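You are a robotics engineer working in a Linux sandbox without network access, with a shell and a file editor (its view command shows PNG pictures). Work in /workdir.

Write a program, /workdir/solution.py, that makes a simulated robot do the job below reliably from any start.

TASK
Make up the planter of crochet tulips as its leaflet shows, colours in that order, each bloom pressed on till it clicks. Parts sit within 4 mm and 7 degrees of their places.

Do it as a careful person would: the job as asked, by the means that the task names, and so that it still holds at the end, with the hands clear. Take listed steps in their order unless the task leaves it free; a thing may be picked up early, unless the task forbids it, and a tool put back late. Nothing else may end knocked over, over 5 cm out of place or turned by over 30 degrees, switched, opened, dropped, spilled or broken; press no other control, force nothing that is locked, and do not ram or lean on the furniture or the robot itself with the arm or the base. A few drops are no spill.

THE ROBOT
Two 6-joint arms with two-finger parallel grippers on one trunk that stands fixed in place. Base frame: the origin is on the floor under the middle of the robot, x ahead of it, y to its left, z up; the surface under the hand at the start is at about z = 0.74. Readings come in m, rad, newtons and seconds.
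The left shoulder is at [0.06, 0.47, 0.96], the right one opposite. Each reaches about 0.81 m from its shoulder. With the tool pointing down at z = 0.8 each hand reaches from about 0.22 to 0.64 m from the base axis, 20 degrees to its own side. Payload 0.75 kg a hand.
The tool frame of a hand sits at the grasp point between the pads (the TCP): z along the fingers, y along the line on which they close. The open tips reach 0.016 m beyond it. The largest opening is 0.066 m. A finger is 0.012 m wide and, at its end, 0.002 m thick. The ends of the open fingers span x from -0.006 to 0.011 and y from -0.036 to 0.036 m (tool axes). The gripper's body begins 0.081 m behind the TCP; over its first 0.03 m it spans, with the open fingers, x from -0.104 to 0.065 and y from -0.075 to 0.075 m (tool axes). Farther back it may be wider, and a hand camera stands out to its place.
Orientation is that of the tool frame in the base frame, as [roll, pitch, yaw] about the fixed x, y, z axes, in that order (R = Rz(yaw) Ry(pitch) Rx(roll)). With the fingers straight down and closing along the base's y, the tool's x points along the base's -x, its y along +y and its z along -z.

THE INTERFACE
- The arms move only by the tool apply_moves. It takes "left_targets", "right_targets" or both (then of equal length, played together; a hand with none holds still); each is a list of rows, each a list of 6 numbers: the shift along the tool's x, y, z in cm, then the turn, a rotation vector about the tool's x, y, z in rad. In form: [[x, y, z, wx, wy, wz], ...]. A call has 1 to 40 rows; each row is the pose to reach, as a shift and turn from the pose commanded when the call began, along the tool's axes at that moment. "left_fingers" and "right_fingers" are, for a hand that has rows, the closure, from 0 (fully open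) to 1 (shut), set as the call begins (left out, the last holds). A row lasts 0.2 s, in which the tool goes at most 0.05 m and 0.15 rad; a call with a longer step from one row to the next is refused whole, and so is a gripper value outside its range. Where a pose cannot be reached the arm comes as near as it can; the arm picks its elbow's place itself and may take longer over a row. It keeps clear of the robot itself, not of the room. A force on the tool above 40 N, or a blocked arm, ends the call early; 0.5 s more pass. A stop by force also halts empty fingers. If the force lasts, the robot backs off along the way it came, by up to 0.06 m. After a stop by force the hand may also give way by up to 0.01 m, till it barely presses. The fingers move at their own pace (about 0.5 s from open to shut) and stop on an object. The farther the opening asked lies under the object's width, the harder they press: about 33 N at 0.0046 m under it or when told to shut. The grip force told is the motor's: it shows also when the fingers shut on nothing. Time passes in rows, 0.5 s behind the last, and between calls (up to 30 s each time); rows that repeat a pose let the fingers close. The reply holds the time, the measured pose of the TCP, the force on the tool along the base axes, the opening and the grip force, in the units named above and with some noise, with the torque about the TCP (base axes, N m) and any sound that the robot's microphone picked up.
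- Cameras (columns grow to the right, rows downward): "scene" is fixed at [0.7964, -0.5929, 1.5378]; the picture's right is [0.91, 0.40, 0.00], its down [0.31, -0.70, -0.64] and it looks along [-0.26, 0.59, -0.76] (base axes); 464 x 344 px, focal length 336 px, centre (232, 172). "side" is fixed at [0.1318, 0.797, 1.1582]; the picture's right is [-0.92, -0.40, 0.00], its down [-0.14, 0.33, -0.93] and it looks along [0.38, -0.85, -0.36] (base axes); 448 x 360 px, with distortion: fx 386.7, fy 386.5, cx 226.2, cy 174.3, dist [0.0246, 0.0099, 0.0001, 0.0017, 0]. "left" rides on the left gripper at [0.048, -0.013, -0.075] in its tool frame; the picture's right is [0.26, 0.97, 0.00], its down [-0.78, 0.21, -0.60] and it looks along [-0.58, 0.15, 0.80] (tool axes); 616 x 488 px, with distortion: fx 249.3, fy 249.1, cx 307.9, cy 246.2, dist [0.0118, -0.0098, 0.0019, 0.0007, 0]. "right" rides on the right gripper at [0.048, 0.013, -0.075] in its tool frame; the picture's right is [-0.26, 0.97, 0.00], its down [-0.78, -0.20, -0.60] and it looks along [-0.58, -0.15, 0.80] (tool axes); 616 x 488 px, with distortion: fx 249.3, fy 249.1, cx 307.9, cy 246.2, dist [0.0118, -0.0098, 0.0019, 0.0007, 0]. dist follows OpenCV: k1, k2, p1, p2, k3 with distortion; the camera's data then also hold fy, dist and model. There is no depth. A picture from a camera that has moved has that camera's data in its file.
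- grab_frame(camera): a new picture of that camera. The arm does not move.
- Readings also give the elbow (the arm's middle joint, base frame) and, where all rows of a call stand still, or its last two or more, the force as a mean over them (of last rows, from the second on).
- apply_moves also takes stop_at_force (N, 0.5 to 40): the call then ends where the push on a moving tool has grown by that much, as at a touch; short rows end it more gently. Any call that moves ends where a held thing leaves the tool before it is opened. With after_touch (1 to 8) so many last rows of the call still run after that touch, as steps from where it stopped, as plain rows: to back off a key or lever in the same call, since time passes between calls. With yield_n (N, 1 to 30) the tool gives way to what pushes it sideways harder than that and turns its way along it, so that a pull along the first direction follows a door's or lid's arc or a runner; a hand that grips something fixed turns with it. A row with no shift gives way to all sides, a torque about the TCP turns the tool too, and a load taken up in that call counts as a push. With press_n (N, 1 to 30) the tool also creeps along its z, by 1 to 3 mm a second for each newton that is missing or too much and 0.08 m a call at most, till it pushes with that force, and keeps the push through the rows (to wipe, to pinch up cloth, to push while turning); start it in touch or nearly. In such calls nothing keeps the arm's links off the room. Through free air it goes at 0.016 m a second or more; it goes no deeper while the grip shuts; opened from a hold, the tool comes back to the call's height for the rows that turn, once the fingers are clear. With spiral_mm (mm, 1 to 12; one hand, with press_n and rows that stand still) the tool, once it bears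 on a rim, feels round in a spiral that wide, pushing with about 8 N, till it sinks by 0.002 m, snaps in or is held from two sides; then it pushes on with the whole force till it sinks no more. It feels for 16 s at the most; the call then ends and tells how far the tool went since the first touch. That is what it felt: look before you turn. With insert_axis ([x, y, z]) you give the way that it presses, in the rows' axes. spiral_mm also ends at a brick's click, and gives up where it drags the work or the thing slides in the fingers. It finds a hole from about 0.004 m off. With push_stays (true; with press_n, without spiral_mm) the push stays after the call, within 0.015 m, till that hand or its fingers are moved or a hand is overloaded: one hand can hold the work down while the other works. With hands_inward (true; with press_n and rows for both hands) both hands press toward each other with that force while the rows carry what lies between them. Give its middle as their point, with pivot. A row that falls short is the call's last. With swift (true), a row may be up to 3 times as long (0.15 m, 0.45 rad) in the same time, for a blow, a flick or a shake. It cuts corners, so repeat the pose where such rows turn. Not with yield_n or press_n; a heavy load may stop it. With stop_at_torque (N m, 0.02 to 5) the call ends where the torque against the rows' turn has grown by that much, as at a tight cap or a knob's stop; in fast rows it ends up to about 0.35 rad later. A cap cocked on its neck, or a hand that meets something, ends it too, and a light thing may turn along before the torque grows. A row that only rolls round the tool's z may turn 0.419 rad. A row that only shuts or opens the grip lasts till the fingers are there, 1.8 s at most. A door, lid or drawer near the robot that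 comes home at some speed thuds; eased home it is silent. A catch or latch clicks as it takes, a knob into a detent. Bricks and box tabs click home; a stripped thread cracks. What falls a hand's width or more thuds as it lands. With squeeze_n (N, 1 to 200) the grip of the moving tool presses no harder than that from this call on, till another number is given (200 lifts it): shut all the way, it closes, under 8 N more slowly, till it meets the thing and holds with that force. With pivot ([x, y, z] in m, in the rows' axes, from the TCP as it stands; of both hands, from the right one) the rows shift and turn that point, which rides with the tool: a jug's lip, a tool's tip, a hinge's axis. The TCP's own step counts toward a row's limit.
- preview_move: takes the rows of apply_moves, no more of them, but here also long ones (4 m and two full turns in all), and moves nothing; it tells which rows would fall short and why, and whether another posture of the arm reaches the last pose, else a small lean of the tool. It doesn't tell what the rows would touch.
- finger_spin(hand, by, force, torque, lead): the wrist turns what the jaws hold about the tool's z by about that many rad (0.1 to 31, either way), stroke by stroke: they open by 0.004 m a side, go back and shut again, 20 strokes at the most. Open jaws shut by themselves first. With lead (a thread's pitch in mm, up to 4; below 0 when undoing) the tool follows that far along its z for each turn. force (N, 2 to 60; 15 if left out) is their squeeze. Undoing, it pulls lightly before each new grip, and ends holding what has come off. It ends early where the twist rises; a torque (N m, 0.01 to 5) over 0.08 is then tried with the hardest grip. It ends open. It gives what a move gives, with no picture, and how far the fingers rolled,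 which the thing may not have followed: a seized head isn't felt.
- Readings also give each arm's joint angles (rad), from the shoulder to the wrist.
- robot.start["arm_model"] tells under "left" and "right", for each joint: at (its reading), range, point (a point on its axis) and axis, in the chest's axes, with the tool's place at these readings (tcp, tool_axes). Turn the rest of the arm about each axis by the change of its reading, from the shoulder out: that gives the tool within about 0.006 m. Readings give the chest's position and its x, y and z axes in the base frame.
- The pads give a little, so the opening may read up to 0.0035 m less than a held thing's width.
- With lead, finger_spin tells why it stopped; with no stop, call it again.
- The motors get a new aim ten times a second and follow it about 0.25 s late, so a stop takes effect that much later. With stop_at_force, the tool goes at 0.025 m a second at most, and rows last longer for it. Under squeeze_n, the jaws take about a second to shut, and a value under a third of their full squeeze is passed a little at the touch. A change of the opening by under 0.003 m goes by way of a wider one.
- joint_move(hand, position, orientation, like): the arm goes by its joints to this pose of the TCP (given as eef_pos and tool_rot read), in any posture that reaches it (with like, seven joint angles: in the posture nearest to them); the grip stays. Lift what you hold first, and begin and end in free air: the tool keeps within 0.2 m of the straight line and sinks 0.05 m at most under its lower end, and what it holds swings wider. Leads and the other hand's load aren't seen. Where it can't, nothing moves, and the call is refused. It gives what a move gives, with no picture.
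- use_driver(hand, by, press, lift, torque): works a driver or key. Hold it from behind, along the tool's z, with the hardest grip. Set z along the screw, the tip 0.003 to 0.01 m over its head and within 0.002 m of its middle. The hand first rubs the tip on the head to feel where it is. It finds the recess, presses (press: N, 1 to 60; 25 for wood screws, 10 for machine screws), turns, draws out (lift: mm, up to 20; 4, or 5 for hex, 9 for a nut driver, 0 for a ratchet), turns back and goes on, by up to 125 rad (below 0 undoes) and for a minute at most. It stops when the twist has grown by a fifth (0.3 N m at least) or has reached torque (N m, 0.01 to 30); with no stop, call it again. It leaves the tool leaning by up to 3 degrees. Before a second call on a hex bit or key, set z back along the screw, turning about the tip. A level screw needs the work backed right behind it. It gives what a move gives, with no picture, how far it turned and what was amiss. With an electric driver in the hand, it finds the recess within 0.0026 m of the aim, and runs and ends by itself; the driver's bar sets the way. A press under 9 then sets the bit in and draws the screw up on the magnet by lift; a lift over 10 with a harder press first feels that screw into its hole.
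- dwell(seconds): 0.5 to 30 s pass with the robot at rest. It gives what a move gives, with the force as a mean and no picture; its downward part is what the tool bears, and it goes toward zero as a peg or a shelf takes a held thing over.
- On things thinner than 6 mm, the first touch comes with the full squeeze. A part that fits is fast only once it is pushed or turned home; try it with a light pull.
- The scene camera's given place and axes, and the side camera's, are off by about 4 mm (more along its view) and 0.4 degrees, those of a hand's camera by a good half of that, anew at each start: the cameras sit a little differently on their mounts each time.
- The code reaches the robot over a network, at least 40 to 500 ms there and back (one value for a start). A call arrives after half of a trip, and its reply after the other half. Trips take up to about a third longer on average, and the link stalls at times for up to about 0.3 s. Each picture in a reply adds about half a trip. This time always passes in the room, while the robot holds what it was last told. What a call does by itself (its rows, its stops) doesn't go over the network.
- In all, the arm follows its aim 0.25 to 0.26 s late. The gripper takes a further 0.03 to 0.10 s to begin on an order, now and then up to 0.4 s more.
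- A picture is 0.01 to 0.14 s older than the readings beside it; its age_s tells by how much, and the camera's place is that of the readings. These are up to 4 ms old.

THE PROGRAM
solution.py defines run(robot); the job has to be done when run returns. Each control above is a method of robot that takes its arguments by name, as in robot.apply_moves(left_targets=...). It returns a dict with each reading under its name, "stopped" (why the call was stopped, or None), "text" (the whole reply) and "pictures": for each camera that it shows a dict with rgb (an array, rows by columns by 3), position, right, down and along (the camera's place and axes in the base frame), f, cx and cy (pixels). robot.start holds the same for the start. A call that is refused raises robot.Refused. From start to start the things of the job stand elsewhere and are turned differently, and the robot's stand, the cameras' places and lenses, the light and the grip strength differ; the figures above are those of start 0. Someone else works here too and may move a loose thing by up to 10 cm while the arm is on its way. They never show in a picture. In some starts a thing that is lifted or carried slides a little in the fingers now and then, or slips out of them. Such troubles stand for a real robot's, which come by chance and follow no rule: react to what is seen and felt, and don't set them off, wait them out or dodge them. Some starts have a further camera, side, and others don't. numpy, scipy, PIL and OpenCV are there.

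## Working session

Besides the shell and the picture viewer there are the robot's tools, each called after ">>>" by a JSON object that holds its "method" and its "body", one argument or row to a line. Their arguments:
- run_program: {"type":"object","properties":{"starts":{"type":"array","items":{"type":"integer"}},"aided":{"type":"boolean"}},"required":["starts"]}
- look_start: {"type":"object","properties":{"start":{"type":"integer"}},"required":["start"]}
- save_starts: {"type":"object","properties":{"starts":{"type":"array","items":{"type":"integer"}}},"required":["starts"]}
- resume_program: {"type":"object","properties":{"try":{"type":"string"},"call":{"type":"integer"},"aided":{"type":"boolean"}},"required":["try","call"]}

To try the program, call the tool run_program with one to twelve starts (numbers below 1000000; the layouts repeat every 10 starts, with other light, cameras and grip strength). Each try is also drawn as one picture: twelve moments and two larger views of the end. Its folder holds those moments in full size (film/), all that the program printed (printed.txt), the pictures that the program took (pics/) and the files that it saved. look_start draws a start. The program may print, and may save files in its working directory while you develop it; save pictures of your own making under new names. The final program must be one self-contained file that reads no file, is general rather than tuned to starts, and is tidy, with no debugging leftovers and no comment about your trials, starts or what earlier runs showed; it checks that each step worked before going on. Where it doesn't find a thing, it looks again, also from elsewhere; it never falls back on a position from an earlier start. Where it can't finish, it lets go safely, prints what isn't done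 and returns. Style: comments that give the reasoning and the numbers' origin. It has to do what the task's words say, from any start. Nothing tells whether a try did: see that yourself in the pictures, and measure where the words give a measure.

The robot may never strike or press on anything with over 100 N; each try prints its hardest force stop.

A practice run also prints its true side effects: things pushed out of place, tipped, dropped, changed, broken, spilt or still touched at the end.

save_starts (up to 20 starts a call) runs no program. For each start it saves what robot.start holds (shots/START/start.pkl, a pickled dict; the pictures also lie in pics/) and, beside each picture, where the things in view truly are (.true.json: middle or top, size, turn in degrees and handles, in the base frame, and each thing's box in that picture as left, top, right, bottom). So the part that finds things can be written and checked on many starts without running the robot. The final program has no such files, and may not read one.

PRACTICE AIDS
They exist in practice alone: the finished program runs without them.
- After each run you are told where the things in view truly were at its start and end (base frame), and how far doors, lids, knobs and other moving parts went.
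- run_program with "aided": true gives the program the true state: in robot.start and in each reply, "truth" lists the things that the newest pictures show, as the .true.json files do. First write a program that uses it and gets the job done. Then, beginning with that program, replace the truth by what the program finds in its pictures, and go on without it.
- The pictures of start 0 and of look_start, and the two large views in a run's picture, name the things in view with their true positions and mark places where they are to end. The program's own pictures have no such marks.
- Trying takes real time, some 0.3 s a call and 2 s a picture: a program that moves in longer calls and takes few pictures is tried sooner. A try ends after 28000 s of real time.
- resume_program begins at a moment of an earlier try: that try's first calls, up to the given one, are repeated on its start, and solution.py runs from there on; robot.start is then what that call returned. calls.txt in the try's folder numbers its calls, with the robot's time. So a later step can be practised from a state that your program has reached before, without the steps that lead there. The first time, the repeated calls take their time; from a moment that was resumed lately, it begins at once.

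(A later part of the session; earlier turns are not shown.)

```bash
cd /workdir && cat src/70_handling.py
```

```text
# ----------------------------------------------------------------------------
# Handling: taking a part, setting it down, fitting it, dragging the planter
# ----------------------------------------------------------------------------

# The task allows 4 mm and 7 degrees; the rest is left for the error of measuring.
PLACE_LIMIT, TURN_LIMIT = 3 * MM, 5 * DEG


def misfit(kind, pose, seat):
    """How far a part is off its seat, as a share of what is allowed."""
    turned = length(rotvec_of(kind.like(pose, seat).R @ seat.R.T))
    return max(length(pose.p - seat.p) / PLACE_LIMIT, turned / TURN_LIMIT)


# The pad has 1.5 mm of play all round, less than the arm's scatter at its ends. So it is
# tipped: its lowest corner dips in with room to spare and is drawn into the planter's
# corner, and from there the walls guide it. Each row has that corner's place (mm inward
# along and across, and over the rim), then the pad's pitch and roll (degrees).
TIPPING = np.array([(6, 4.5, 8, 2.5, 9), (6, 4.5, -5.5, 2.5, 9), (-2.5, -2, -5.5, 2.5, 9),
                    (-2.5, -2, -6, 2.5, 0), (-2, 0, -12, 2.5, 0), (-2, 0, -14, 0, 0)])
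PAD_CORNERS = np.array(block((-145, 145), (-29, 29), (0,))) * MM


def tipping(corner):
    """The pad's poses over its seat as it is tipped in with this corner first."""
    end, side = np.sign(corner[:2])
    R = about(1, end * TIPPING[:, 3] * DEG) @ about(0, -side * TIPPING[:, 4] * DEG)
    return Pose(corner + TIPPING[:, :3] * [-end, -side, 1] * MM + PAD_KIND.depth * UP - apply(R, corner), R)


class Worker(Bench):
    def measure(self, part, views, shift_mm=4):
        """Place a part more exactly. If the views don't confirm it, it is lost."""
        guess = self.guess(part, shift_mm)
        fit_widely([guess], views, 2 * shift_mm * MM)
        if guess.agreement < SEEN_WELL:
            (self.planter if part.fitted else part).lost = True
            raise Trouble(f"the {part.kind.name} is not where it was")
        self.update(part, guess.pose)

    def held_guess(self, arm):
        """A guess that a part sits in the fingers as it did. It may swing about the line on which they close."""
        tool, part = arm.tool, arm.held
        pose, across = tool @ arm.grip, tool.R[:, 1]
        ahead = unit(np.cross(across, pose.R[:, 2]))
        frame = Pose(tool.place(PINCH), np.c_[ahead, across, np.cross(ahead, across)])
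        swivel = 8 if part.kind is LEAVES_KIND else 1
        return Guess(part.kind.shape, pose, spread((2.5, 1.2, 2.5), (1.5, 4, swivel)), frame, *self.around(part))

    def measure_grip(self, arm, views):
        guess = self.held_guess(arm)
        fit_widely([guess], views, 5 * MM)
        if guess.agreement > SEEN_WELL:
            arm.grip = arm.tool.inverse() @ guess.pose

    def grasp(self, part, move):
        """Shut a hand on a part, after a last look at it."""
        arm, kind, hold = move.arm, part.kind, move.hold
        self.park(arm.other)
        if not arm.aim_known:
            self.park(arm)
        self.go(arm, arm.chain.solve(backed_off(move.source @ hold.tool, kind.approach)), hold.opening(WIDE))
        self.measure(part, [self.look(arm)])
        source = kind.like(part.pose, move.source)
        tool = source @ hold.tool
        try:
            arm.straight(backed_off(tool, np.multiply(kind.approach, 0.35)))
            arm.straight(tool, stride=0.005)
            if arm.settle(tool.place(PINCH), PINCH, 1 * MM) > 3 * MM:
                raise Trouble(f"something keeps the hand from the {kind.name}")
            if height(tool, arm.opening) < 3 * MM:  # a thin part is caught below its middle only by tips that touch the table
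                arm.lower(PINCH, tool.place(PINCH) - 2 * MM * UP, 1.5, 3 * MM)
            grip = arm.tool.inverse() @ source
            arm.fingers(0)
            if abs(arm.opening - hold.width) > min(3 * MM, hold.width / 2):
                raise Trouble(f"the hand missed the {kind.name}")
        except Trouble:
            part.lost = not part.fitted
            arm.fingers(hold.opening(WIDE))
            arm.straight(backed_off(arm.tool, kind.approach))
            raise
        # The jaws draw the part to their middle.
        arm.held, arm.hold, arm.misses = part, hold, 0
        arm.grip = grip.shifted([0, -grip.place(hold.tool.place(PINCH))[1], 0])

    def take(self, part, move):
        arm = move.arm
        self.grasp(part, move)
        arm.straight(arm.tool.shifted(UP * part.kind.lift), stride=0.006)
        self.measure_grip(arm, [self.look(arm)])

    def let_go(self, arm):
        part = arm.release()
        arm.fingers(arm.opening + LOOSE)
        arm.straight(backed_off(arm.tool, WITHDRAWAL), stride=0.006)
        return part

    def set_down(self, arm, target):
        self.go(arm, arm.chain.solve(target.shifted(UP * SETTING_RISE) @ arm.grip.inverse()))
        self.measure_grip(arm, [self.look(arm)])
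        arm.straight(target.shifted(UP * 4 * MM) @ arm.grip.inverse(), stride=0.005, relax=False)
        arm.lower(arm.grip.p, target.p, 2, 3 * MM)
        part = self.let_go(arm)
        part.pose = target
        self.measure(part, [self.look(arm)])

    def drag(self, move, path):
        """Slide the planter, which is too heavy to lift, through these poses."""
        arm = move.arm
        self.grasp(self.planter, move)
        try:
            now = arm.tool
            arm.follow(arm.chain.solve(path @ path[0].inverse() @ now), stride=0.006, learn=False)
        finally:
            if arm.held:
                self.let_go(arm)
        self.measure(self.planter, [self.look(arm), self.watch(arm.other, self.planter.pose.place(
            PAD_KIND.tips + 46 * MM * UP), [], 0.25, [self.planter])], 6)

    def sight(self, arm, slot, way):
        """Measure the held part and what is to take it in the same pictures, from two sides or more.

        The other arm looks on from where it is clear of the tool poses in way.
        """
        kind, host = slot.kind, slot.below.part
        mouth = slot.pose.place(kind.tips + UP * slot.depth)
        # Eyelets are flat and show best from above, while a stem's pin is hidden from there by the held part.
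        shown, steepness = {STEM_KIND: (10, 22), PLANTER_KIND: (46, 25), PAD_KIND: (0, 42)}[host.kind]
        rises = [-shown * MM, kind.gap, kind.gap + min(0.7 * kind.shape.middle[2], 30 * MM)]
        points = np.vstack([mouth + UP * rise for rise in rises])
        nearest = 0.11 + 0.8 * length(kind.tips).max()
        eyes, views, postures = [arm.chain.camera(arm.q).p], [], arm.chain.solve(stacked(way))
        for attempt in range(3):
            views.append(self.watch(arm.other, points, eyes, nearest, [host, self.planter], postures, steepness * DEG))
            eyes.append(views[-1].pose.p)
            if not attempt:
                views.append(self.look(arm))
            held, below = self.held_guess(arm), self.guess(host, 0.5 if host.kind is STEM_KIND else 2.5)
            fit_widely([held, below], views, 5 * MM)
            doubt = max(np.hypot(held.doubt(tip), below.doubt(host.pose.local(point)))
                        for tip, point in zip(kind.tips, mouth))
            # The pad hides the planter from its own hand's camera, so it takes a third picture.
            if min(held.agreement, below.agreement) > SEEN_WELL and doubt < 2 * kind.aim and len(views) > 1 + (kind is PAD_KIND):
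                break
        if below.agreement < SEEN_WELL:
            self.planter.lost = True
            raise Trouble(f"the place for the {kind.name} is not where it was")
        if held.agreement > SEEN_WELL:
            arm.grip = arm.tool.inverse() @ held.pose
        self.update(host, below.pose)

    def fit_in(self, arm, slot, target):
        """Put the held part in its slot, turned as in target, and let go of it there."""
        kind = slot.kind

        def tool(rise):
            return kind.like(slot.pose, target) @ standing(0, 0, z=rise) @ arm.grip.inverse()

        self.go(arm, arm.chain.solve(tool(slot.hover)))
        for _ in range(3):
            self.sight(arm, slot, [tool(slot.hover), tool(kind.drop), backed_off(tool(kind.drop), WITHDRAWAL)])
            if misfit(kind, arm.tool @ arm.grip, slot.pose.shifted(UP * slot.hover)) < 2:
                break
            arm.straight(tool(slot.hover), stride=0.004)
        seat = kind.like(slot.pose, target)
        try:
            self.push_home(arm, slot, (self.tip_in if kind is PAD_KIND else self.drop_in)(arm, slot, seat))
        except Trouble as trouble:
            if not arm.held:
                raise
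            print(f"While fitting the {kind.name}: {trouble}.")
        slot.tries += 1
        rise = (arm.tool @ arm.grip).p[2] - seat.p[2]
        # A peg that is well in is left there: pulled out, it could jam and lift what takes it.
        if rise > (kind.drop + 5 * MM if kind is PAD_KIND else slot.depth - min(slot.depth / 2, 12 * MM)):
            arm.misses += 1
            arm.straight(arm.tool.shifted(UP * (slot.hover - rise)), stride=0.005, learn=False)
            raise Trouble(f"the {kind.name} did not go in")
        self.leave(arm, slot)

    def drop_in(self, arm, slot, seat):
        """Bring the held part's tip into its opening from straight above. Returns how far aside it was aimed."""
        kind = slot.kind
        # After two misses the measuring is likely to be biased, so the aim goes round the measured place.
        aside = turn(UP * 2.4 * slot.tries) @ [2 * kind.aim, 0, 0] * (slot.tries > 1)
        arm.come_down_to(seat.shifted(aside + UP * (slot.depth + 3 * MM)) @ arm.grip.inverse(), arm.grip.p, kind.aim)
        arm.slide(-6 * MM * UP, 2 * MM)
        return aside

    def tip_in(self, arm, slot, seat):
        """Bring the pad into the planter's mouth, by another corner at each try. Returns how far aside it is then."""
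        space, ways = self.space(arm), []
        for corner in PAD_CORNERS:
            tools = seat @ tipping(corner) @ arm.grip.inverse()
            q = arm.chain.solve(tools)
            cost = (arm.chain.strain(q) + tightness(space.room(q, arm.opening))).max() + 3 * np.ptp(q, axis=0).max()
            ways += [(cost, corner, tools)] * bool(np.isfinite(cost))
        if not ways:
            return self.drop_in(arm, slot, seat)
        _, corner, tools = sorted(ways, key=lambda way: way[0])[slot.tries % len(ways)]
        for k in range(len(TIPPING)):
            arm.straight(tools[k], stride=0.003 if k else 0.008, relax=False, learn=not k)
            if k < 2:  # nothing is touched yet
                arm.settle(tools[k].place(arm.grip.place(corner)), arm.grip.place(corner), 1 * MM, tries=3)
        return (seat @ tipping(corner)[-1]).p * [1, 1, 0] - seat.p * [1, 1, 0]

    def push_home(self, arm, slot, aside=0.0):
        """Push the held part down till it clicks, if it is a bloom, or else goes no deeper."""
        kind, snaps = slot.kind, self.link.snaps
        for _ in range(3):  # a part may slide up in the fingers, and then has to go deeper
            arm.lower(arm.grip.p, slot.pose.p + aside + UP * kind.drop, kind.force, max(slot.depth / 8, 3 * MM),
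                      lambda: kind.clicks and self.link.snaps > snaps)
            slot.clicked |= self.link.snaps > snaps
            if kind.clicks and self.link.snaps > snaps:
                return self.set_plumb(arm, slot)
            expected = arm.tool @ arm.grip
            self.measure_grip(arm, [self.look(arm), self.look(arm.other)])
            if (arm.tool @ arm.grip).p[2] - expected.p[2] < 1.5 * MM:
                return

    def set_plumb(self, arm, slot):
        """Bring a bloom over its hole. A stem has some play, and stays leaning as it is left."""
        pose = arm.tool @ arm.grip
        goal = slot.kind.like(Pose(np.r_[slot.plumb.p[:2], pose.p[2]], slot.plumb.R), pose)
        if length(goal.p - pose.p) > 2 * MM:
            arm.straight(goal @ arm.grip.inverse(), stride=0.003, learn=False)
        arm.settle(goal.p, arm.grip.p, 1 * MM, tries=2)

    def leave(self, arm, slot):
        """Let go of a part in its slot, and see that it stays as it should."""
        part = self.let_go(arm)
        part.pose = leftward(part.pose) if part is self.pad else part.kind.like(part.pose, slot.pose)
        part.pose = part.pose.shifted(-UP * part.kind.drop)
        slot.part, part.fitted = part, True
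        views = [self.look(arm), self.look(arm.other)]
        while not self.check(slot, views):
            if len(views) > 3:
                slot.part, part.fitted, part.lost = None, False, True
                raise Trouble(f"the {part.kind.name} has not stayed in its place")
            views.append(self.watch(arm.other, part.skin[::20], [view.pose.p for view in views], 0.15, [part]))
        self.park(arm.other)
        if part is self.pad and not slot.done:  # it is best put in anew
            slot.part, part.fitted = None, False
            raise Trouble("the pad does not lie flat")

    def check(self, slot, views):
        """Measure the part in a slot and note whether it sits well. Returns whether the views showed it."""
        part = slot.part
        guess = self.guess(part, 3)
        guess.spread[2] += part.kind.drop / 2  # it may have stuck on its way down
        fit_widely([guess], views, 6 * MM)
        if guess.agreement < SEEN_WELL:
            return False
        part.pose = part.kind.like(guess.pose, part.pose)
        seat = Pose(np.r_[part.pose.p[:2], slot.plumb.p[2]], slot.plumb.R)  # what takes it holds it sideways
        slot.done = misfit(part.kind, part.pose, seat) < 1 and (slot.clicked or not part.kind.clicks)
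        if slot.done and part.kind is STEM_KIND:  # the hole's floor tells its height better than its small top does
            part.pose = part.pose.shifted(seat.p - part.pose.p)
        return True

    def adjust(self, slot, move):
        """Take hold of a part that is in its slot, but askew or too high, and put it right."""
        arm, kind = move.arm, slot.kind
        self.grasp(slot.part, move)
        try:
            self.measure_grip(arm, [self.look(arm)])
            goal = kind.like(slot.pose, move.source)
            rise = (arm.tool @ arm.grip).p[2] - goal.p[2] + 3 * MM
            arm.straight(goal.shifted(UP * rise) @ arm.grip.inverse(), stride=0.003, relax=False)
            self.push_home(arm, slot)
        finally:
            if arm.held:
                self.leave(arm, slot)
```

```bash
cd /workdir && cat src/80_job.py; cat dev/j.py dev/h.py | head -220
```

```text
# ----------------------------------------------------------------------------
# Deciding which part goes where next
# ----------------------------------------------------------------------------

CORRIDOR = 45 * MM  # beside the dragged planter, for the hand on its wall
SPINE = np.outer(np.linspace(-130, 130, 9), [1, 0, 0]) * MM  # the planter lies within PLANTER_RADIUS of these
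PLANTER_RADIUS = 43 * MM


def drag_paths(start, sites, bend, count=13):
    """Poses on the ways from start to sites. The larger bend is, the later they go sideways."""
    share = np.linspace(0, 1, count)
    shift, turned = sites.p - start.p, wrap(yaw_of(sites) - yaw_of(start), np.pi)
    return standing(start.p[0] + np.multiply.outer(shift[..., 0], share),
                    start.p[1] + np.multiply.outer(shift[..., 1], share ** bend),
                    yaw_of(start) + np.multiply.outer(turned, share))


def swept(part, paths):
    """Whether the planter, dragged along each of these paths, would come too close to a part."""
    gaps = level_gaps(part.skin, paths.place(SPINE)).min(-1)
    return gaps.min(-1) < np.minimum(PLANTER_RADIUS + CORRIDOR, gaps[..., 0] - 4 * MM)


class Planner(Worker):
    def __init__(self, robot):
        super().__init__(robot)
        self.root = Slot(PLANTER_KIND, part=self.planter)
        self.steps = []  # the leaflet's steps, each a list of slots
        self.decided = False  # whether the planter's site is chosen
        self.path = None  # along which the planter is still to be dragged

    def lay_out(self, colours):
        """The leaflet's steps: pad, stems, leaves, blooms in these colours from the left, toadstool."""
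        pad = Slot(PAD_KIND, self.root)
        stems = [Slot(STEM_KIND, pad, (*hole[:2], rise)) for hole, rise in zip(HOLES, STEM_RISES)]
        self.steps = [[pad], stems, [Slot(LEAVES_KIND, stem, (0, 0, -stem.offset[2])) for stem in stems],
                      [Slot(BLOOM_KINDS[colour], stem) for colour, stem in zip(colours, stems)],
                      [Slot(TOADSTOOL_KIND, pad, (*HOLES[5, :2], 0))]]

    @property
    def slots(self):
        return [slot for step in self.steps for slot in step]

    @property
    def site(self):
        """Where the planter is to be filled, with its first hole on the robot's left."""
        if self.pad.fitted:
            return self.pad.pose @ standing(0, 0, z=-PAD_KIND.seat)
        return leftward(self.path[-1] if self.path else self.planter.pose)

    def loose(self, kind=None):
        return [part for part in self.placed([self.planter, self.rack])
                if not part.fitted and kind in (None, part.kind)]

    def movable(self):
        """The loose parts that can stand about on the table."""
        return [part for part in self.loose() if part.kind is not STEM_KIND]

    def finished(self, site):
        """Points on the finished planter."""
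        return np.vstack([slot.planned(site).place(slot.kind.shape.skin) for slot in [self.root] + self.slots])

    def spaces(self, without=(), extra=()):
        """Each arm's space, with the other arm parked."""
        return [self.space(arm, without, [arm.other.parked], extra) for arm in self.arms]

    def picking_costs(self, parts, planter):
        """How hard it is to take each part with these points for the planter, and no loose part in the way."""
        spaces = self.spaces([part for part in self.parts if part is not self.rack], [planter])
        return np.array([min(Stop(space, part.kind, part.pose[None], part.kind.holds).cheapest() for space in spaces)
                         for part in parts])

    def choose_site(self):
        """Find the place for the planter at which the job is easiest, and the way there.

        Where it stands, an arm seldom reaches both a part and that part's hole.
        """
        start, parts = self.planter.pose, self.movable()
        x, y, turned = np.mgrid[0.3:0.62:0.02, -0.16:0.2:0.02, -45:46:15].reshape(3, -1)
        turned = np.r_[0, turned] * DEG
        sites = leftward(standing(np.r_[start.p[0], x], np.r_[start.p[1], y], yaw_of(start) + turned))
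        fixed = np.vstack([self.clutter.skin, self.rack.skin])
        rest = np.array([part.kind.resting_cost for part in parts])
        bends, costs, before = (1, 3, 8), [], self.picking_costs(parts, self.planter.skin)
        for bend in bends:
            paths = drag_paths(start, sites, bend)
            gaps = level_gaps(fixed, paths.place(SPINE)).min(-1) - PLANTER_RADIUS
            free = gaps.min(1) > np.minimum(15 * MM, gaps[:, 0] - 2 * MM)
            cost = np.where(free, 0.1 * bend + 2 * np.clip(1 - gaps[:, -1] / (50 * MM), 0, 1), np.inf)
            for part, price in zip(parts, np.where(np.isfinite(before), rest, 30)):
                cost[free] += price * swept(part, paths[free])
            costs.append(cost)
        cost = np.min(costs, axis=0) + 8 * length(sites.p - start.p) + 4 * np.abs(turned)
        cost[1:] += 2  # for dragging it at all
        free = np.flatnonzero(np.isfinite(cost))
        for slot in self.slots:
            cost[free] += self.fitting_cost(slot, sites[free])
        # What it costs to take the parts past the planter is slow to work out, so only the best sites get it.
        least, known = self.picking_costs(parts, np.zeros((0, 3))).clip(max=30), set()
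        while cost.argmin() not in known:
            best = cost.argmin()
            known.add(best)
            if len(known) > 25:
                cost[np.setdiff1d(free, list(known))] = np.inf
            early = np.minimum(before, self.picking_costs(parts, sites[best].place(PLANTER.skin))) + rest
            cost[best] += (np.minimum(self.picking_costs(parts, self.finished(sites[best])), early).clip(max=30) - least).sum()
        best, self.decided = cost.argmin(), True
        self.path = drag_paths(start, sites[best], bends[np.argmin(costs, axis=0)[best]]) if best else None

    def fitting_cost(self, slot, sites):
        """The arms' strain in filling a slot with the planter at each site, with a rest on the way if need be."""
        kind, costs = slot.kind, []
        holds = [hold for hold in kind.holds if hold.fits and hold.tilt == 45 and (kind is PAD_KIND or hold.dislike < 0.3)]
        dislike = np.array([hold.dislike for hold in holds])
        for space in self.spaces():
            goal = Stop(space, kind, slot.planned(sites), holds, slot.hover).strain + dislike
            if kind is TOADSTOOL_KIND:  # the flowers beside it leave room only for a hand that comes from across
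                goal = goal[:, [5, 6, 7, 17, 18, 19]]
            starts = Stop(space, kind, stacked([part.pose for part in self.parts if part.kind is kind]), holds).strain.min(1)
            costs.append((goal.min(1) + np.minimum(starts.min(0), kind.resting_cost)).min(1))
        return np.minimum(np.min(costs, axis=0), 30)

    def in_the_way(self):
        """The parts that the planter would run into, or that its flowers would put out of reach."""
        parts = [part for part in self.movable() if part is not self.pad]
        now, later = (self.picking_costs(parts, skin) for skin in (self.planter.skin, self.finished(self.site)))
        shut_in = [part for part, cost, then in zip(parts, now, later) if cost + part.kind.resting_cost < then]
        return [part for part in self.movable() if part in shut_in or self.path and swept(part, self.path)]

    def plan_drag(self):
        """The move that takes the planter farthest along its path, and that stretch of the path."""
        start, holds, spaces = self.planter.pose, PLANTER_KIND.holds, self.spaces([self.planter])
        path = self.path[min(length(self.path.p - start.p).argmin(), len(self.path.p) - 3):]
        share = np.linspace(0, 1, len(path.p))
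        # The way begins where the planter truly is, and joins the planned one at its end.
        first = PLANTER_KIND.like(start, path[0])
        path = standing(*(path.p + np.outer(1 - share, first.p - path[0].p)).T[:2],
                        yaw_of(path) + (1 - share) * wrap(yaw_of(first) - yaw_of(path[0])))
        starts, ends = ([Stop(space, PLANTER_KIND, poses, holds, rise) for space in spaces]
                        for poses, rise in ((path[:1], None), (path[2:], 0)))
        for stop in starts + ends:
            stop.cost[:, 1] = np.inf  # it can't be turned end for end
        while True:
            move = first_move(starts, ends, goal_cost=6 * (1 - share[2:]) + 2 * (share[2:] < 1))
            if not move.arm:
                raise Trouble("no hand can drag the planter")
            stretch, side = path[:length(path.p - move.target.p).argmin() + 1], self.arms.index(move.arm)
            q = move.arm.chain.solve(stretch @ move.hold.tool)
            free = (spaces[side].room(q, move.hold.width) > 5 * MM) & np.isfinite(move.arm.chain.strain(q))
            if free.all():
                return move, stretch
            ends[side].cost[max(free.argmin() - 2, 0):, :, holds.index(move.hold)] = np.inf

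    def resting_places(self, part):
        """Free places on the table for a part, and what speaks against each."""
        kind, random = part.kind, np.random.default_rng(0)
        upright = part.pose.R[2, 2] > 0.9
        # A toadstool stands only on its point, and a stem not at all; all else is best left standing.
        rests = kind.rests[1:2] if kind in (TOADSTOOL_KIND, STEM_KIND) else kind.rests[:1 if upright else 2]
        x, y, yaw = random.uniform((0.2, -0.42, 0), (0.66, 0.6, 2 * np.pi), (1500 if kind.round else 6000, 3)).T
        places = standing(x, y, yaw) @ stacked(rests)[random.integers(len(rests), size=len(x))]
        things = [self.clutter.skin] + [other.skin for other in self.placed([part])]
        for other in self.loose():  # the hand comes to a far part low over the table
            way = min((arm.chain.shoulder - other.pose.p for arm in self.arms), key=length) * [1, 1, 0]
            if other is not part and length(way) > 0.55:
                things.append(other.pose.p + np.outer(np.linspace(0, length(way) - 0.55, 20), unit(way)))
        skin = kind.shape.skin
        footprints = places.place(np.vstack([skin[random.choice(len(skin), 60)], kind.shape.corners[::7]]))
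        gaps = level_gaps(np.vstack(things), footprints).min(1)
        if self.path:
            spines = self.path.place(SPINE).reshape(-1, 3)
            gaps = np.minimum(gaps, level_gaps(spines, footprints, 0.2).min(1) - PLANTER_RADIUS - CORRIDOR)
        free = gaps > 12 * MM
        cost = kind.resting_cost + 2 * np.clip(1 - gaps / (60 * MM), 0, 1) ** 2 + 2 * length(places.p - part.pose.p)
        best = np.flatnonzero(free)[np.argsort(cost[free])][:700 if kind.round else 2500]
        return places[best], cost[best]

    def plan(self, parts, slot):
        """The best first move toward filling a slot with one of these parts, and that part."""
        for rests in (False, True):
            move, part = min([(self.plan_part(part, slot, rests), part) for part in parts], key=lambda pair: pair[0].cost)
            if move.cost < 2 * slot.kind.resting_cost:
                break
        return move, part

    def plan_aside(self, parts):
        """The best move that takes one of these parts to a place where it can wait, and that part."""
        moves = [(self.plan_part(part, self.open_slots(part.kind)[0], True, early=True), part) for part in parts]
        return min(moves, key=lambda pair: pair[0].cost)

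    def plan_part(self, part, slot, rests, early=False):
        """The first move toward a slot, with rests on the table if allowed.

        A part that is moved early must rest, and at a place where it can be had when its turn has come.
        """
        kind = part.kind
        holds = [*kind.holds, *(kind.fallen_holds if part.pose.R[2, 2] < 0.9 else ())]
        now = later = self.spaces([part])
        if early:
            planter = self.site.place(PLANTER.skin) if part is self.pad else self.finished(self.site)
            later = self.spaces([part, self.planter, self.pad], [planter])
        holder = next((arm for arm in self.arms if arm.held is part), None)
        if holder:
            holds.append(Hold(holder.grip.inverse(), holder.hold.width, fits=holder.hold.fits))
        seat = (slot.planned(self.site) if early else slot.pose).shifted(UP * kind.drop)
        starts = [Stop(space, kind, part.pose[None], holds) for space in now]
        goals = [Stop(space, kind, seat[None], holds, slot.hover - kind.drop) for space in now]
        for start, goal in zip(starts, goals):
            goal.cost[..., [not hold.fits for hold in holds]] = np.inf
            if early:
                goal.checked = set(np.ndindex(goal.cost.shape))
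            if holder:
                start.cost[:], start.checked = np.inf, {(0, 0, len(holds) - 1)}
                start.cost[0, 0, -1] = 0 if start.arm is holder else np.inf
        places, cost = self.resting_places(part) if rests else (None, [])
        if not len(cost):
            return Move() if early else first_move(starts, goals)
        puts = [Stop(space, kind, places, holds, SETTING_RISE) for space in now]
        picks = [Stop(space, kind, places, holds) for space in later]
        for pick in picks:
            pick.cost[..., len(holds) - bool(holder):] = np.inf
        return first_move(starts, goals, 0.0, puts, picks, cost, direct=not early)

    def plan_adjusting(self, part):
        holds = [hold for hold in part.kind.holds if hold.fits]
        stops = [Stop(space, part.kind, part.pose[None], holds) for space in self.spaces([part])]
        move = first_move(stops, stops)
        if not move.arm:
            raise Trouble(f"no hand can get at the {part.kind.name}")
        return move

    def open_slots(self, kind):
        """A kind's empty slots, in an order that keeps the filled ones out of the hand's way."""
        slots = [slot for slot in self.slots if slot.kind is kind and not slot.part]
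        shoulder, site = self.arms[int(self.rack.pose.p[1] < 0)].chain.shoulder, self.site
        if kind is LEAVES_KIND:  # the far row first, since the hand comes from across
            ahead = site.R[:, 1] * np.sign(site.R[:, 1] @ (site.p - shoulder))
            return sorted(slots, key=lambda slot: -round(ahead @ (slot.planned(site).p - site.p) / (8 * MM)))
        return sorted(slots, key=lambda slot: -length(slot.planned(site).p - shoulder))
# ---- full job with logging ----
import traceback
def _err(part):
    """truth of the nearest thing of that kind against the belief"""
    key={'planter':'planter','pad':'pad','leaf pair':'leaf'}.get(part.kind.name,part.kind.name.split()[-1])
    c=part.kind.shape.corners; p=part.pose.place((c.min(0)+c.max(0))/2)
    T=[t for t in DEV.truth if key in t['name']]
    if not T: return ''
    t=min(T,key=lambda t:length(np.array(t['centre'])-p)); return f"truth {t['centre']} d{(np.array(t['centre'])-p)/MM} yaw{t['yaw']} tilt{t['tilt']} z{t['foot_top_z']}"
class Dev(Job):
    def dev_state(s): return dict(colours=[x.kind.name.split()[0] for x in s.steps[3]] if s.steps else None,slots=[(s.parts.index(x.part) if x.part else None,x.done) for x in s.slots],path=P2(s.path),decided=s.decided,
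        holds=[a.held and (P2(a.hold.tool),a.hold.width,a.hold.fits) for a in s.arms])
    def dev_restore(s,d):
        s.lay_out(d['colours']); s.path=d['path'] and Pose(*d['path']); s.decided=d['decided']
        for x,(k,done) in zip(s.slots,d['slots']): x.part=None if k is None else s.parts[k]; x.done=x.clicked=done
        for a,h in zip(s.arms,d['holds']): a.hold=h and Hold(Pose(*h[0]),h[1],fits=h[2])
    def advance(s): checkpoint(s); dump_views(); return super().advance()
    def choose_site(s):
        super().choose_site(); log('SITE',s.site.p*100,yaw_of(s.site)/DEG,bool(s.path))
    def carry_out(s,m,part,slot=None):
        if m.arm:
            t=m.target@m.hold.tool
            log('MOVE',part.kind.name,m.arm.side,'%.1f'%m.cost,'from',part.pose.p[:2]*100,('slot %d'%s.slots.index(slot)) if m.last else 'rest',m.target.p[:2]*100,'h%d t%d'%(np.arctan2(t.R[1,2],t.R[0,2])/DEG,m.hold.tilt),'at',m.hold.tool.place(PINCH)/MM)
        super().carry_out(m,part,slot)
    def drag(s,m,path): log('MOVE drag',m.arm.side,path.p[-1]*100); super().drag(m,path); log('  dragged',s.planter.pose.p*100,yaw_of(s.planter.pose)/DEG,_err(s.planter))
    def adjust(s,slot,m):
        log('MOVE adjust',slot.kind.name); DEV.adj=getattr(DEV,'adj',0)+1
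        if DEV.adj>globals().get('MOST_ADJ',8): raise Hopeless('dev: adjusts')
        super().adjust(slot,m)
    def check(s,slot,views):
        r=super().check(slot,views); p=slot.part
        seat=slot.plumb
        log('  CHECK',s.slots.index(slot),p.kind.name,r,slot.done,(p.pose.p-seat.p)/MM,rotvec_of(p.kind.like(p.pose,seat).R@seat.R.T)/DEG,_err(p)); return r
    def tip_in(s,arm,slot,seat):
        st=arm.straight
        def t(*a,**k):
            st(*a,**k); g=a[0]@arm.grip; h=arm.tool@arm.grip; log('  tip',(h.p-g.p)/MM@seat.R,rotvec_of(h.R@g.R.T)/DEG@seat.R,DEV.last.get(arm.side+'_contact_force'))
        arm.straight=t
        try: return super().tip_in(arm,slot,seat)
        finally: del arm.straight
    def push_home(s,arm,slot,*a):
        log('  entry',((arm.tool@arm.grip).p-slot.pose.p)/MM)
        try: super().push_home(arm,slot,*a)
        finally: log('  pushed',((arm.tool@arm.grip).p-slot.pose.p)/MM,'F',DEV.last.get(arm.side+'_contact_force'))
_settle=Arm.settle
def _s(self,goal,point,*a,**k):
    r=_settle(self,goal,point,*a,**k)
    if r>1.5*MM: log('  settle miss',(goal-self.tool.place(point))/MM,'F',DEV.last.get(self.side+'_contact_force'))
    return r
Arm.settle=_s
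_print=print
def print(*a,**k):
    if k.get('file'): return _print(*a,**k)
    _print(*a); log('PRINT',*a)
_lower=Arm.lower
def _l(self,point,bottom,force,step,done=lambda:False):
    T=[]
    def d():
        F=DEV.last.get(self.side+'_contact_force'); T.append('%.1f/%s'%((self.tool.place(point)-bottom)[2]/MM,F and '%.0f'%F[2])); return done()
    try: _lower(self,point,bottom,force,step,d)
    finally:
        if force>2: log('  lower',*T)
Arm.lower=_l
def find_ck(robot):
    t=robot.start['time_s']
    if t<1: return None
    best=None
    for f in sorted(glob.glob('/workdir/runs/*/log.txt')):
        for l in open(f):
            if 'CHECKPOINT' in l and abs(float(l.split()[1][:-2])-t)<0.6:
                c=os.path.basename(os.path.dirname(f))+'/ck%s.pkl'%l.split()[3]
                d=pickle.load(open('/workdir/runs/'+c,'rb')); s=d['state']
                e=sum(np.abs(Chain(d['start'],side).read(robot.start,side)-a['aim']).max() for side,a in zip(('left','right'),s['arms']))
                if best is None or e<best[0]: best=e,c
    log('RESUME',best); return best[1]
def run(robot):
    CK=find_ck(robot)
    job=begin(robot,Dev,CK)
    try:
        try:
            if not CK: job.begin()
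            job.work(); print('END done=%d/17'%sum(x.done for x in job.slots))
        except (Hopeless,Trouble) as reason: print('Giving up:',reason)
        job.finish()
    except Exception: log(traceback.format_exc()); raise
    finally: dump_views()
# ---- dev harness ----
import pickle,time,types,glob,os
np.set_printoptions(precision=1,suppress=True,linewidth=170)
DEV=types.SimpleNamespace(calls=0,views=[],truth=[],start=None,t=0,log=open('log.txt','w'),bench=None)
_call=Link.call
def _logged(self,name,**k):
    DEV.calls+=1
    r=_call(self,name,**k)
    if r.get('truth'): DEV.truth=r['truth']
    DEV.t=r.get('time_s',DEV.t); DEV.last=r
    odd=[l for l in r['text'].splitlines() if l.startswith('heard')]+([r['stopped']] if r['stopped'] else [])
    if odd: log('  !',name,odd)
    return r
Link.call=_logged
def log(*a): print(f'[{DEV.calls} {DEV.t:.0f}s]',*a,file=DEV.log,flush=True)
_look=Arm.look
def _looked(self):
    v=_look(self); v.n=len(DEV.views); v.fits=[]
    DEV.views.append(dict(side=v.arm.side,q=v.q,opening=v.opening,oq=v.other[1:],lens=v.lens,distortion=v.distortion,focal=v.focal,pose=P2(v.pose),call=DEV.calls,truth=DEV.truth,fits=v.fits)); return v
Arm.look=_looked
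def P2(p): return None if p is None else (np.array(p.p),np.array(p.R))
def dump_views():
    pickle.dump(dict(start=DEV.start,state=state(DEV.bench),views=DEV.views),open('views.pkl','wb'))
SHAPES=dict(PLANTER=PLANTER,PAD=PAD,EYELETS=EYELETS,RACK=RACK,STEM=STEM,LEAVES=LEAVES,TOADSTOOL=TOADSTOOL,**BLOOMS)
def shname(s): return next((k for k,x in SHAPES.items() if x is s),'?')
_fit=fit_widely; _fit1=fit
def fit(*a):
    DEV.nfit=getattr(DEV,'nfit',0)+1; _fit1(*a)
def fit_widely(guesses,views,reach=8*MM):
    before=[g.pose for g in guesses]; DEV.nfit=0; _fit(guesses,views,reach)
    if len(views)<=8 and not getattr(DEV,'quiet',0):
        rec=[(shname(g.shape),P2(g.pose),P2(b),g.spread,P2(g.frame),[(r.kind.name,P2(r.pose),r in g.rivals) for r in g.screens]) for g,b in zip(guesses,before)]
        for v in views: v.fits.append(rec)
        log('  fit'+('*%d'%DEV.nfit)*(DEV.nfit>1),[v.n for v in views],*[f"{shname(g.shape)} a{g.agreement:.2f} s{g.shown/MM:.0f} d{(g.pose.p-b.p)/MM} r{rotvec_of(g.pose.R@b.R.T)/DEG} q{g.doubt(np.zeros(3))/MM:.1f}" for g,b in zip(guesses,before)])
_find=Slices.find
def _quiet_find(self,*a):
    DEV.quiet=1; r=_find(self,*a); DEV.quiet=0; log('  find',a[0].name,len(self.views),[(round(g.agreement,2),(g.pose.p/MM).round().tolist(),round(g.pose.R[2,2],2)) for g in r]); return r
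Slices.find=_quiet_find
def state(b):
    return dict(calls=DEV.calls,arms=[dict({k:getattr(a,k,None) for k in('trim','aim','aim_known','grey','finger_pixels')},errors=a.chain.errors,anchor=P2(a.chain.anchor),grip=P2(a.grip),held=b.parts.index(a.held) if a.held else None) for a in b.arms],
        parts=[(P2(p.pose),p.fitted,p.lost) for p in b.parts],seen=b.clutter.seen_through.astype(np.uint8),extra=b.dev_state() if hasattr(b,'dev_state') else None)
def checkpoint(b,tag=''):
    pickle.dump(dict(start=DEV.start,state=state(b)),open(f'ck{DEV.calls}.pkl','wb')); log('CHECKPOINT',DEV.calls,tag)
def restore(b,s):
    for a,d in zip(b.arms,s['arms']):
        for k in('trim','aim','aim_known','grey','finger_pixels'): setattr(a,k,d[k])
        a.chain.errors=d['errors']; a.chain.anchor=Pose(*d['anchor']); a.grip=d['grip'] and Pose(*d['grip']); a.held=None if d['held'] is None else b.parts[d['held']]
    for p,(pose,f,*l) in zip(b.parts,s['parts']): p.pose=pose and Pose(*pose); p.fitted=f; p.lost=l[0] if l else False
    b.clutter.seen_through=s['seen'].astype(int)
def begin(robot,cls,ck=None):
    if ck:
        d=pickle.load(open(glob.glob('/workdir/runs/'+ck)[0],'rb')); DEV.start=d['start']; b=cls(types.SimpleNamespace(start=d['start'])); b.link.robot=robot; restore(b,d['state']); DEV.calls=d['state']['calls']
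        if d['state']['extra'] is not None: b.dev_restore(d['state']['extra'])
        b.link.call('dwell',seconds=0.5)
    else:
        DEV.start={k:v for k,v in robot.start.items() if k!='truth'}; b=cls(robot)
    DEV.bench=b; return b
def tr(*names):
    for t in DEV.truth:
        if any(n in t['name'] for n in names): log('   truth',t['name'],t['centre'],'yaw',t['yaw'],'tilt',t['tilt'],t['foot_top_z'])
def tn(part):
    p=part.pose.place(part.kind.shape.corners).mean(0); key={'planter':'planter','pad':'pad'}.get(part.kind.name,part.kind.name.split()[-1])
    T=[t for t in DEV.truth if key in t['name']]
    if T: t=min(T,key=lambda t:length(np.array(t['centre'])-p)); log('   truth',t['name'],t['centre'],'yaw',t['yaw'],'tilt',t['tilt'],t['foot_top_z'])
```

```bash
cd /workdir && cat lg.sh; for r in 044_start3 044_start7; do echo == $r; W=175 ./lg.sh $r 'MOVE|PRINT|SITE|!|CHECK' | grep -v CHECKPOINT | head -70; done
```

```text
#!/bin/bash
# lg.sh RUN [pattern]  compact log
for d in /workdir/runs/$1*; do echo "== $(basename $d)"; grep -E "${2:-MOVE|PRINT|CHECK |!|settle|entry|pushed|Error}" $d/log.txt | sed -E 's/ +/ /g; s/\[ /[/g; s/truth \[[^]]*\] //' | cut -c1-${W:-150}; done
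== 044_start3
== 044_start3
[66 128s] PRINT The leaflet shows, from the left: red, yellow, purple, white, pink
[66 128s] SITE [60.9 12.6 74. ] 87.91477831513686 False
[66 128s] MOVE pad left 2.8 from [43.8 7.5] slot 0 [60.9 12.6] h-92 t45 at [-20. 0. 49.]
[101 220s] CHECK 0 pad True True [-0.7 1.6 0.3] [0.2 0.2 -0.3] d[5.7 -0.3 -0. ] yaw88.0 tilt0 z[0.748, 0.8]
[102 226s] MOVE stem left 0.1 from [43.7 34.8] slot 5 [61.2 5.2] h-17 t45 at [0. 0. 54.]
[147 311s] CHECK 5 stem True True [1.9 -1.2 0. ] [-0.1 0.4 0. ] d[6.6 -2. -0.7] yaw-152.0 tilt0 z[0.776, 0.911]
[148 317s] MOVE stem left 0.4 from [47.9 34.4] slot 4 [59.8 10.4] h-2 t45 at [0. 0. 70.]
[151 325s] ! apply_moves ['heard: thud']
[162 348s] PRINT The toadstool has left its place.
[191 389s] CHECK 4 stem True True [-0. -0.5 0. ] [-0.6 1.1 0. ] d[5.4 -2. 0.8] yaw-137.0 tilt2 z[0.764, 0.899]
[255 517s] MOVE stem left 0.4 from [52.1 33.9] slot 3 [61.7 15.2] h-62 t45 at [0. 0. 70.]
[292 589s] CHECK 3 stem True True [0.2 0.7 0. ] [0.2 -0.4 -0. ] d[5. -1.1 0. ] yaw-176.0 tilt0 z[0.764, 0.899]
[293 596s] MOVE stem left 0.5 from [56.3 33.4] slot 1 [62.1 25.1] h13 t38 at [0. 0. 70.]
[303 618s] PRINT Trouble: the right arm has no place to watch from.
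[304 623s] MOVE stem left 0.3 from [56.5 33.6] slot 1 [62.1 25.1] h13 t40 at [1.4 -0.7 68.7]
[305 628s] PRINT Trouble: the right arm has no place to watch from.
[306 633s] MOVE stem left 0.3 from [56.5 33.6] slot 1 [62.1 25.1] h13 t40 at [1.4 -0.7 68.7]
[307 638s] PRINT Trouble: the right arm has no place to watch from.
[308 643s] MOVE stem left 0.3 from [56.5 33.6] slot 1 [62.1 25.1] h13 t40 at [1.4 -0.7 68.7]
[309 649s] PRINT Trouble: the right arm has no place to watch from.
[309 649s] PRINT Giving up: too much went wrong
== 044_start7
== 044_start7
[66 131s] PRINT The leaflet shows, from the left: red, yellow, purple, white, pink
[66 131s] SITE [32. -2. 74.] 75.17463765632831 True
[66 131s] MOVE yellow bloom right 2.8 from [44. -24.2] rest [33.6 -32.1] h97 t35 at [0. 0. 24.]
[87 200s] MOVE pad right 3.6 from [36.6 -9.9] rest [36.3 -40.8] h154 t10 at [0. 0. 42.]
[106 236s] MOVE drag right [32. -2. 74.]
[124 278s] MOVE pad right 1.2 from [36. -40.9] slot 0 [32.5 -2.4] h74 t10 at [0. 0. 42.]
[160 348s] CHECK 0 pad True True [-1.3 -0.7 -0.3] [-0.3 -0.6 -0.2] d[4.7 -2.6 0.3] yaw75.0 tilt0 z[0.748, 0.8]
[161 356s] MOVE stem left 0.0 from [47.8 20.3] slot 5 [31.2 -9.9] h-104 t45 at [0. 0. 54.]
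[196 421s] CHECK 5 stem True True [2.2 -0.9 0. ] [0.1 0.2 0. ] d[2.2 -3.3 0.5] yaw147.0 tilt0 z[0.776, 0.911]
[197 428s] MOVE stem left 0.4 from [52. 20.] slot 4 [31.1 -4.6] h-118 t38 at [0. 0. 70.]
[236 502s] CHECK 4 stem True True [0.8 0.3 0. ] [-0.5 -0.6 -0. ] d[3.8 -2.7 -0.6] yaw133.0 tilt0 z[0.764, 0.899]
[237 509s] MOVE stem left 0.4 from [56.2 19.6] slot 3 [33.9 -0.4] h-120 t38 at [0. 0. 70.]
[250 536s] PRINT Trouble: something keeps the hand from the stem.
[314 664s] MOVE stem left 0.4 from [55.9 19.8] slot 3 [33.9 -0.4] h-120 t38 at [0. 0. 70.]
[351 740s] CHECK 3 stem True True [0.7 -0.1 0. ] [-0.1 -0.3 0. ] d[4.6 -1.7 -0.2] yaw131.0 tilt0 z[0.764, 0.899]
[352 748s] MOVE stem left 0.0 from [60.4 19.3] slot 2 [33.7 4.8] h-134 t38 at [0. 0. 54.]
[394 832s] CHECK 2 stem True True [-0.6 0.8 0. ] [-0.2 1.6 0. ] d[4.2 -1.6 1.4] yaw119.0 tilt2 z[0.776, 0.911]
[395 839s] MOVE stem left 0.5 from [64.6 19. ] slot 1 [36.5 9.2] h-89 t38 at [0. 0. 70.]
[437 917s] CHECK 1 stem True True [0.4 0.5 0. ] [0.1 0.6 0. ] d[4.9 -2.3 0.5] yaw177.0 tilt0 z[0.754, 0.889]
[438 924s] MOVE leaf pair left 2.0 from [41. 37.8] slot 6 [36.5 9.3] h165 t25 at [-0. 0. 17.]
[475 991s] CHECK 6 leaf pair True True [0.1 -1.7 2.6] [0.1 0.5 -0.4] d[4.7 -1.2 -1.7] yaw-105.0 tilt0 z[0.8, 0.872]
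[476 997s] MOVE leaf pair left 4.8 from [75.3 28. ] slot 8 [33.9 -0.4] h-14 t52 at [0. 0. 17.]
[515 1068s] CHECK 8 leaf pair True True [0.8 1.3 1.1] [-0.1 0.4 1.4] d[5.4 -2.5 0.2] yaw76.0 tilt0 z[0.8, 0.872]
[516 1074s] MOVE leaf pair left 5.0 from [30.9 31.7] slot 10 [31.6 -10.1] h-2 t52 at [0. 0. 17.]
```

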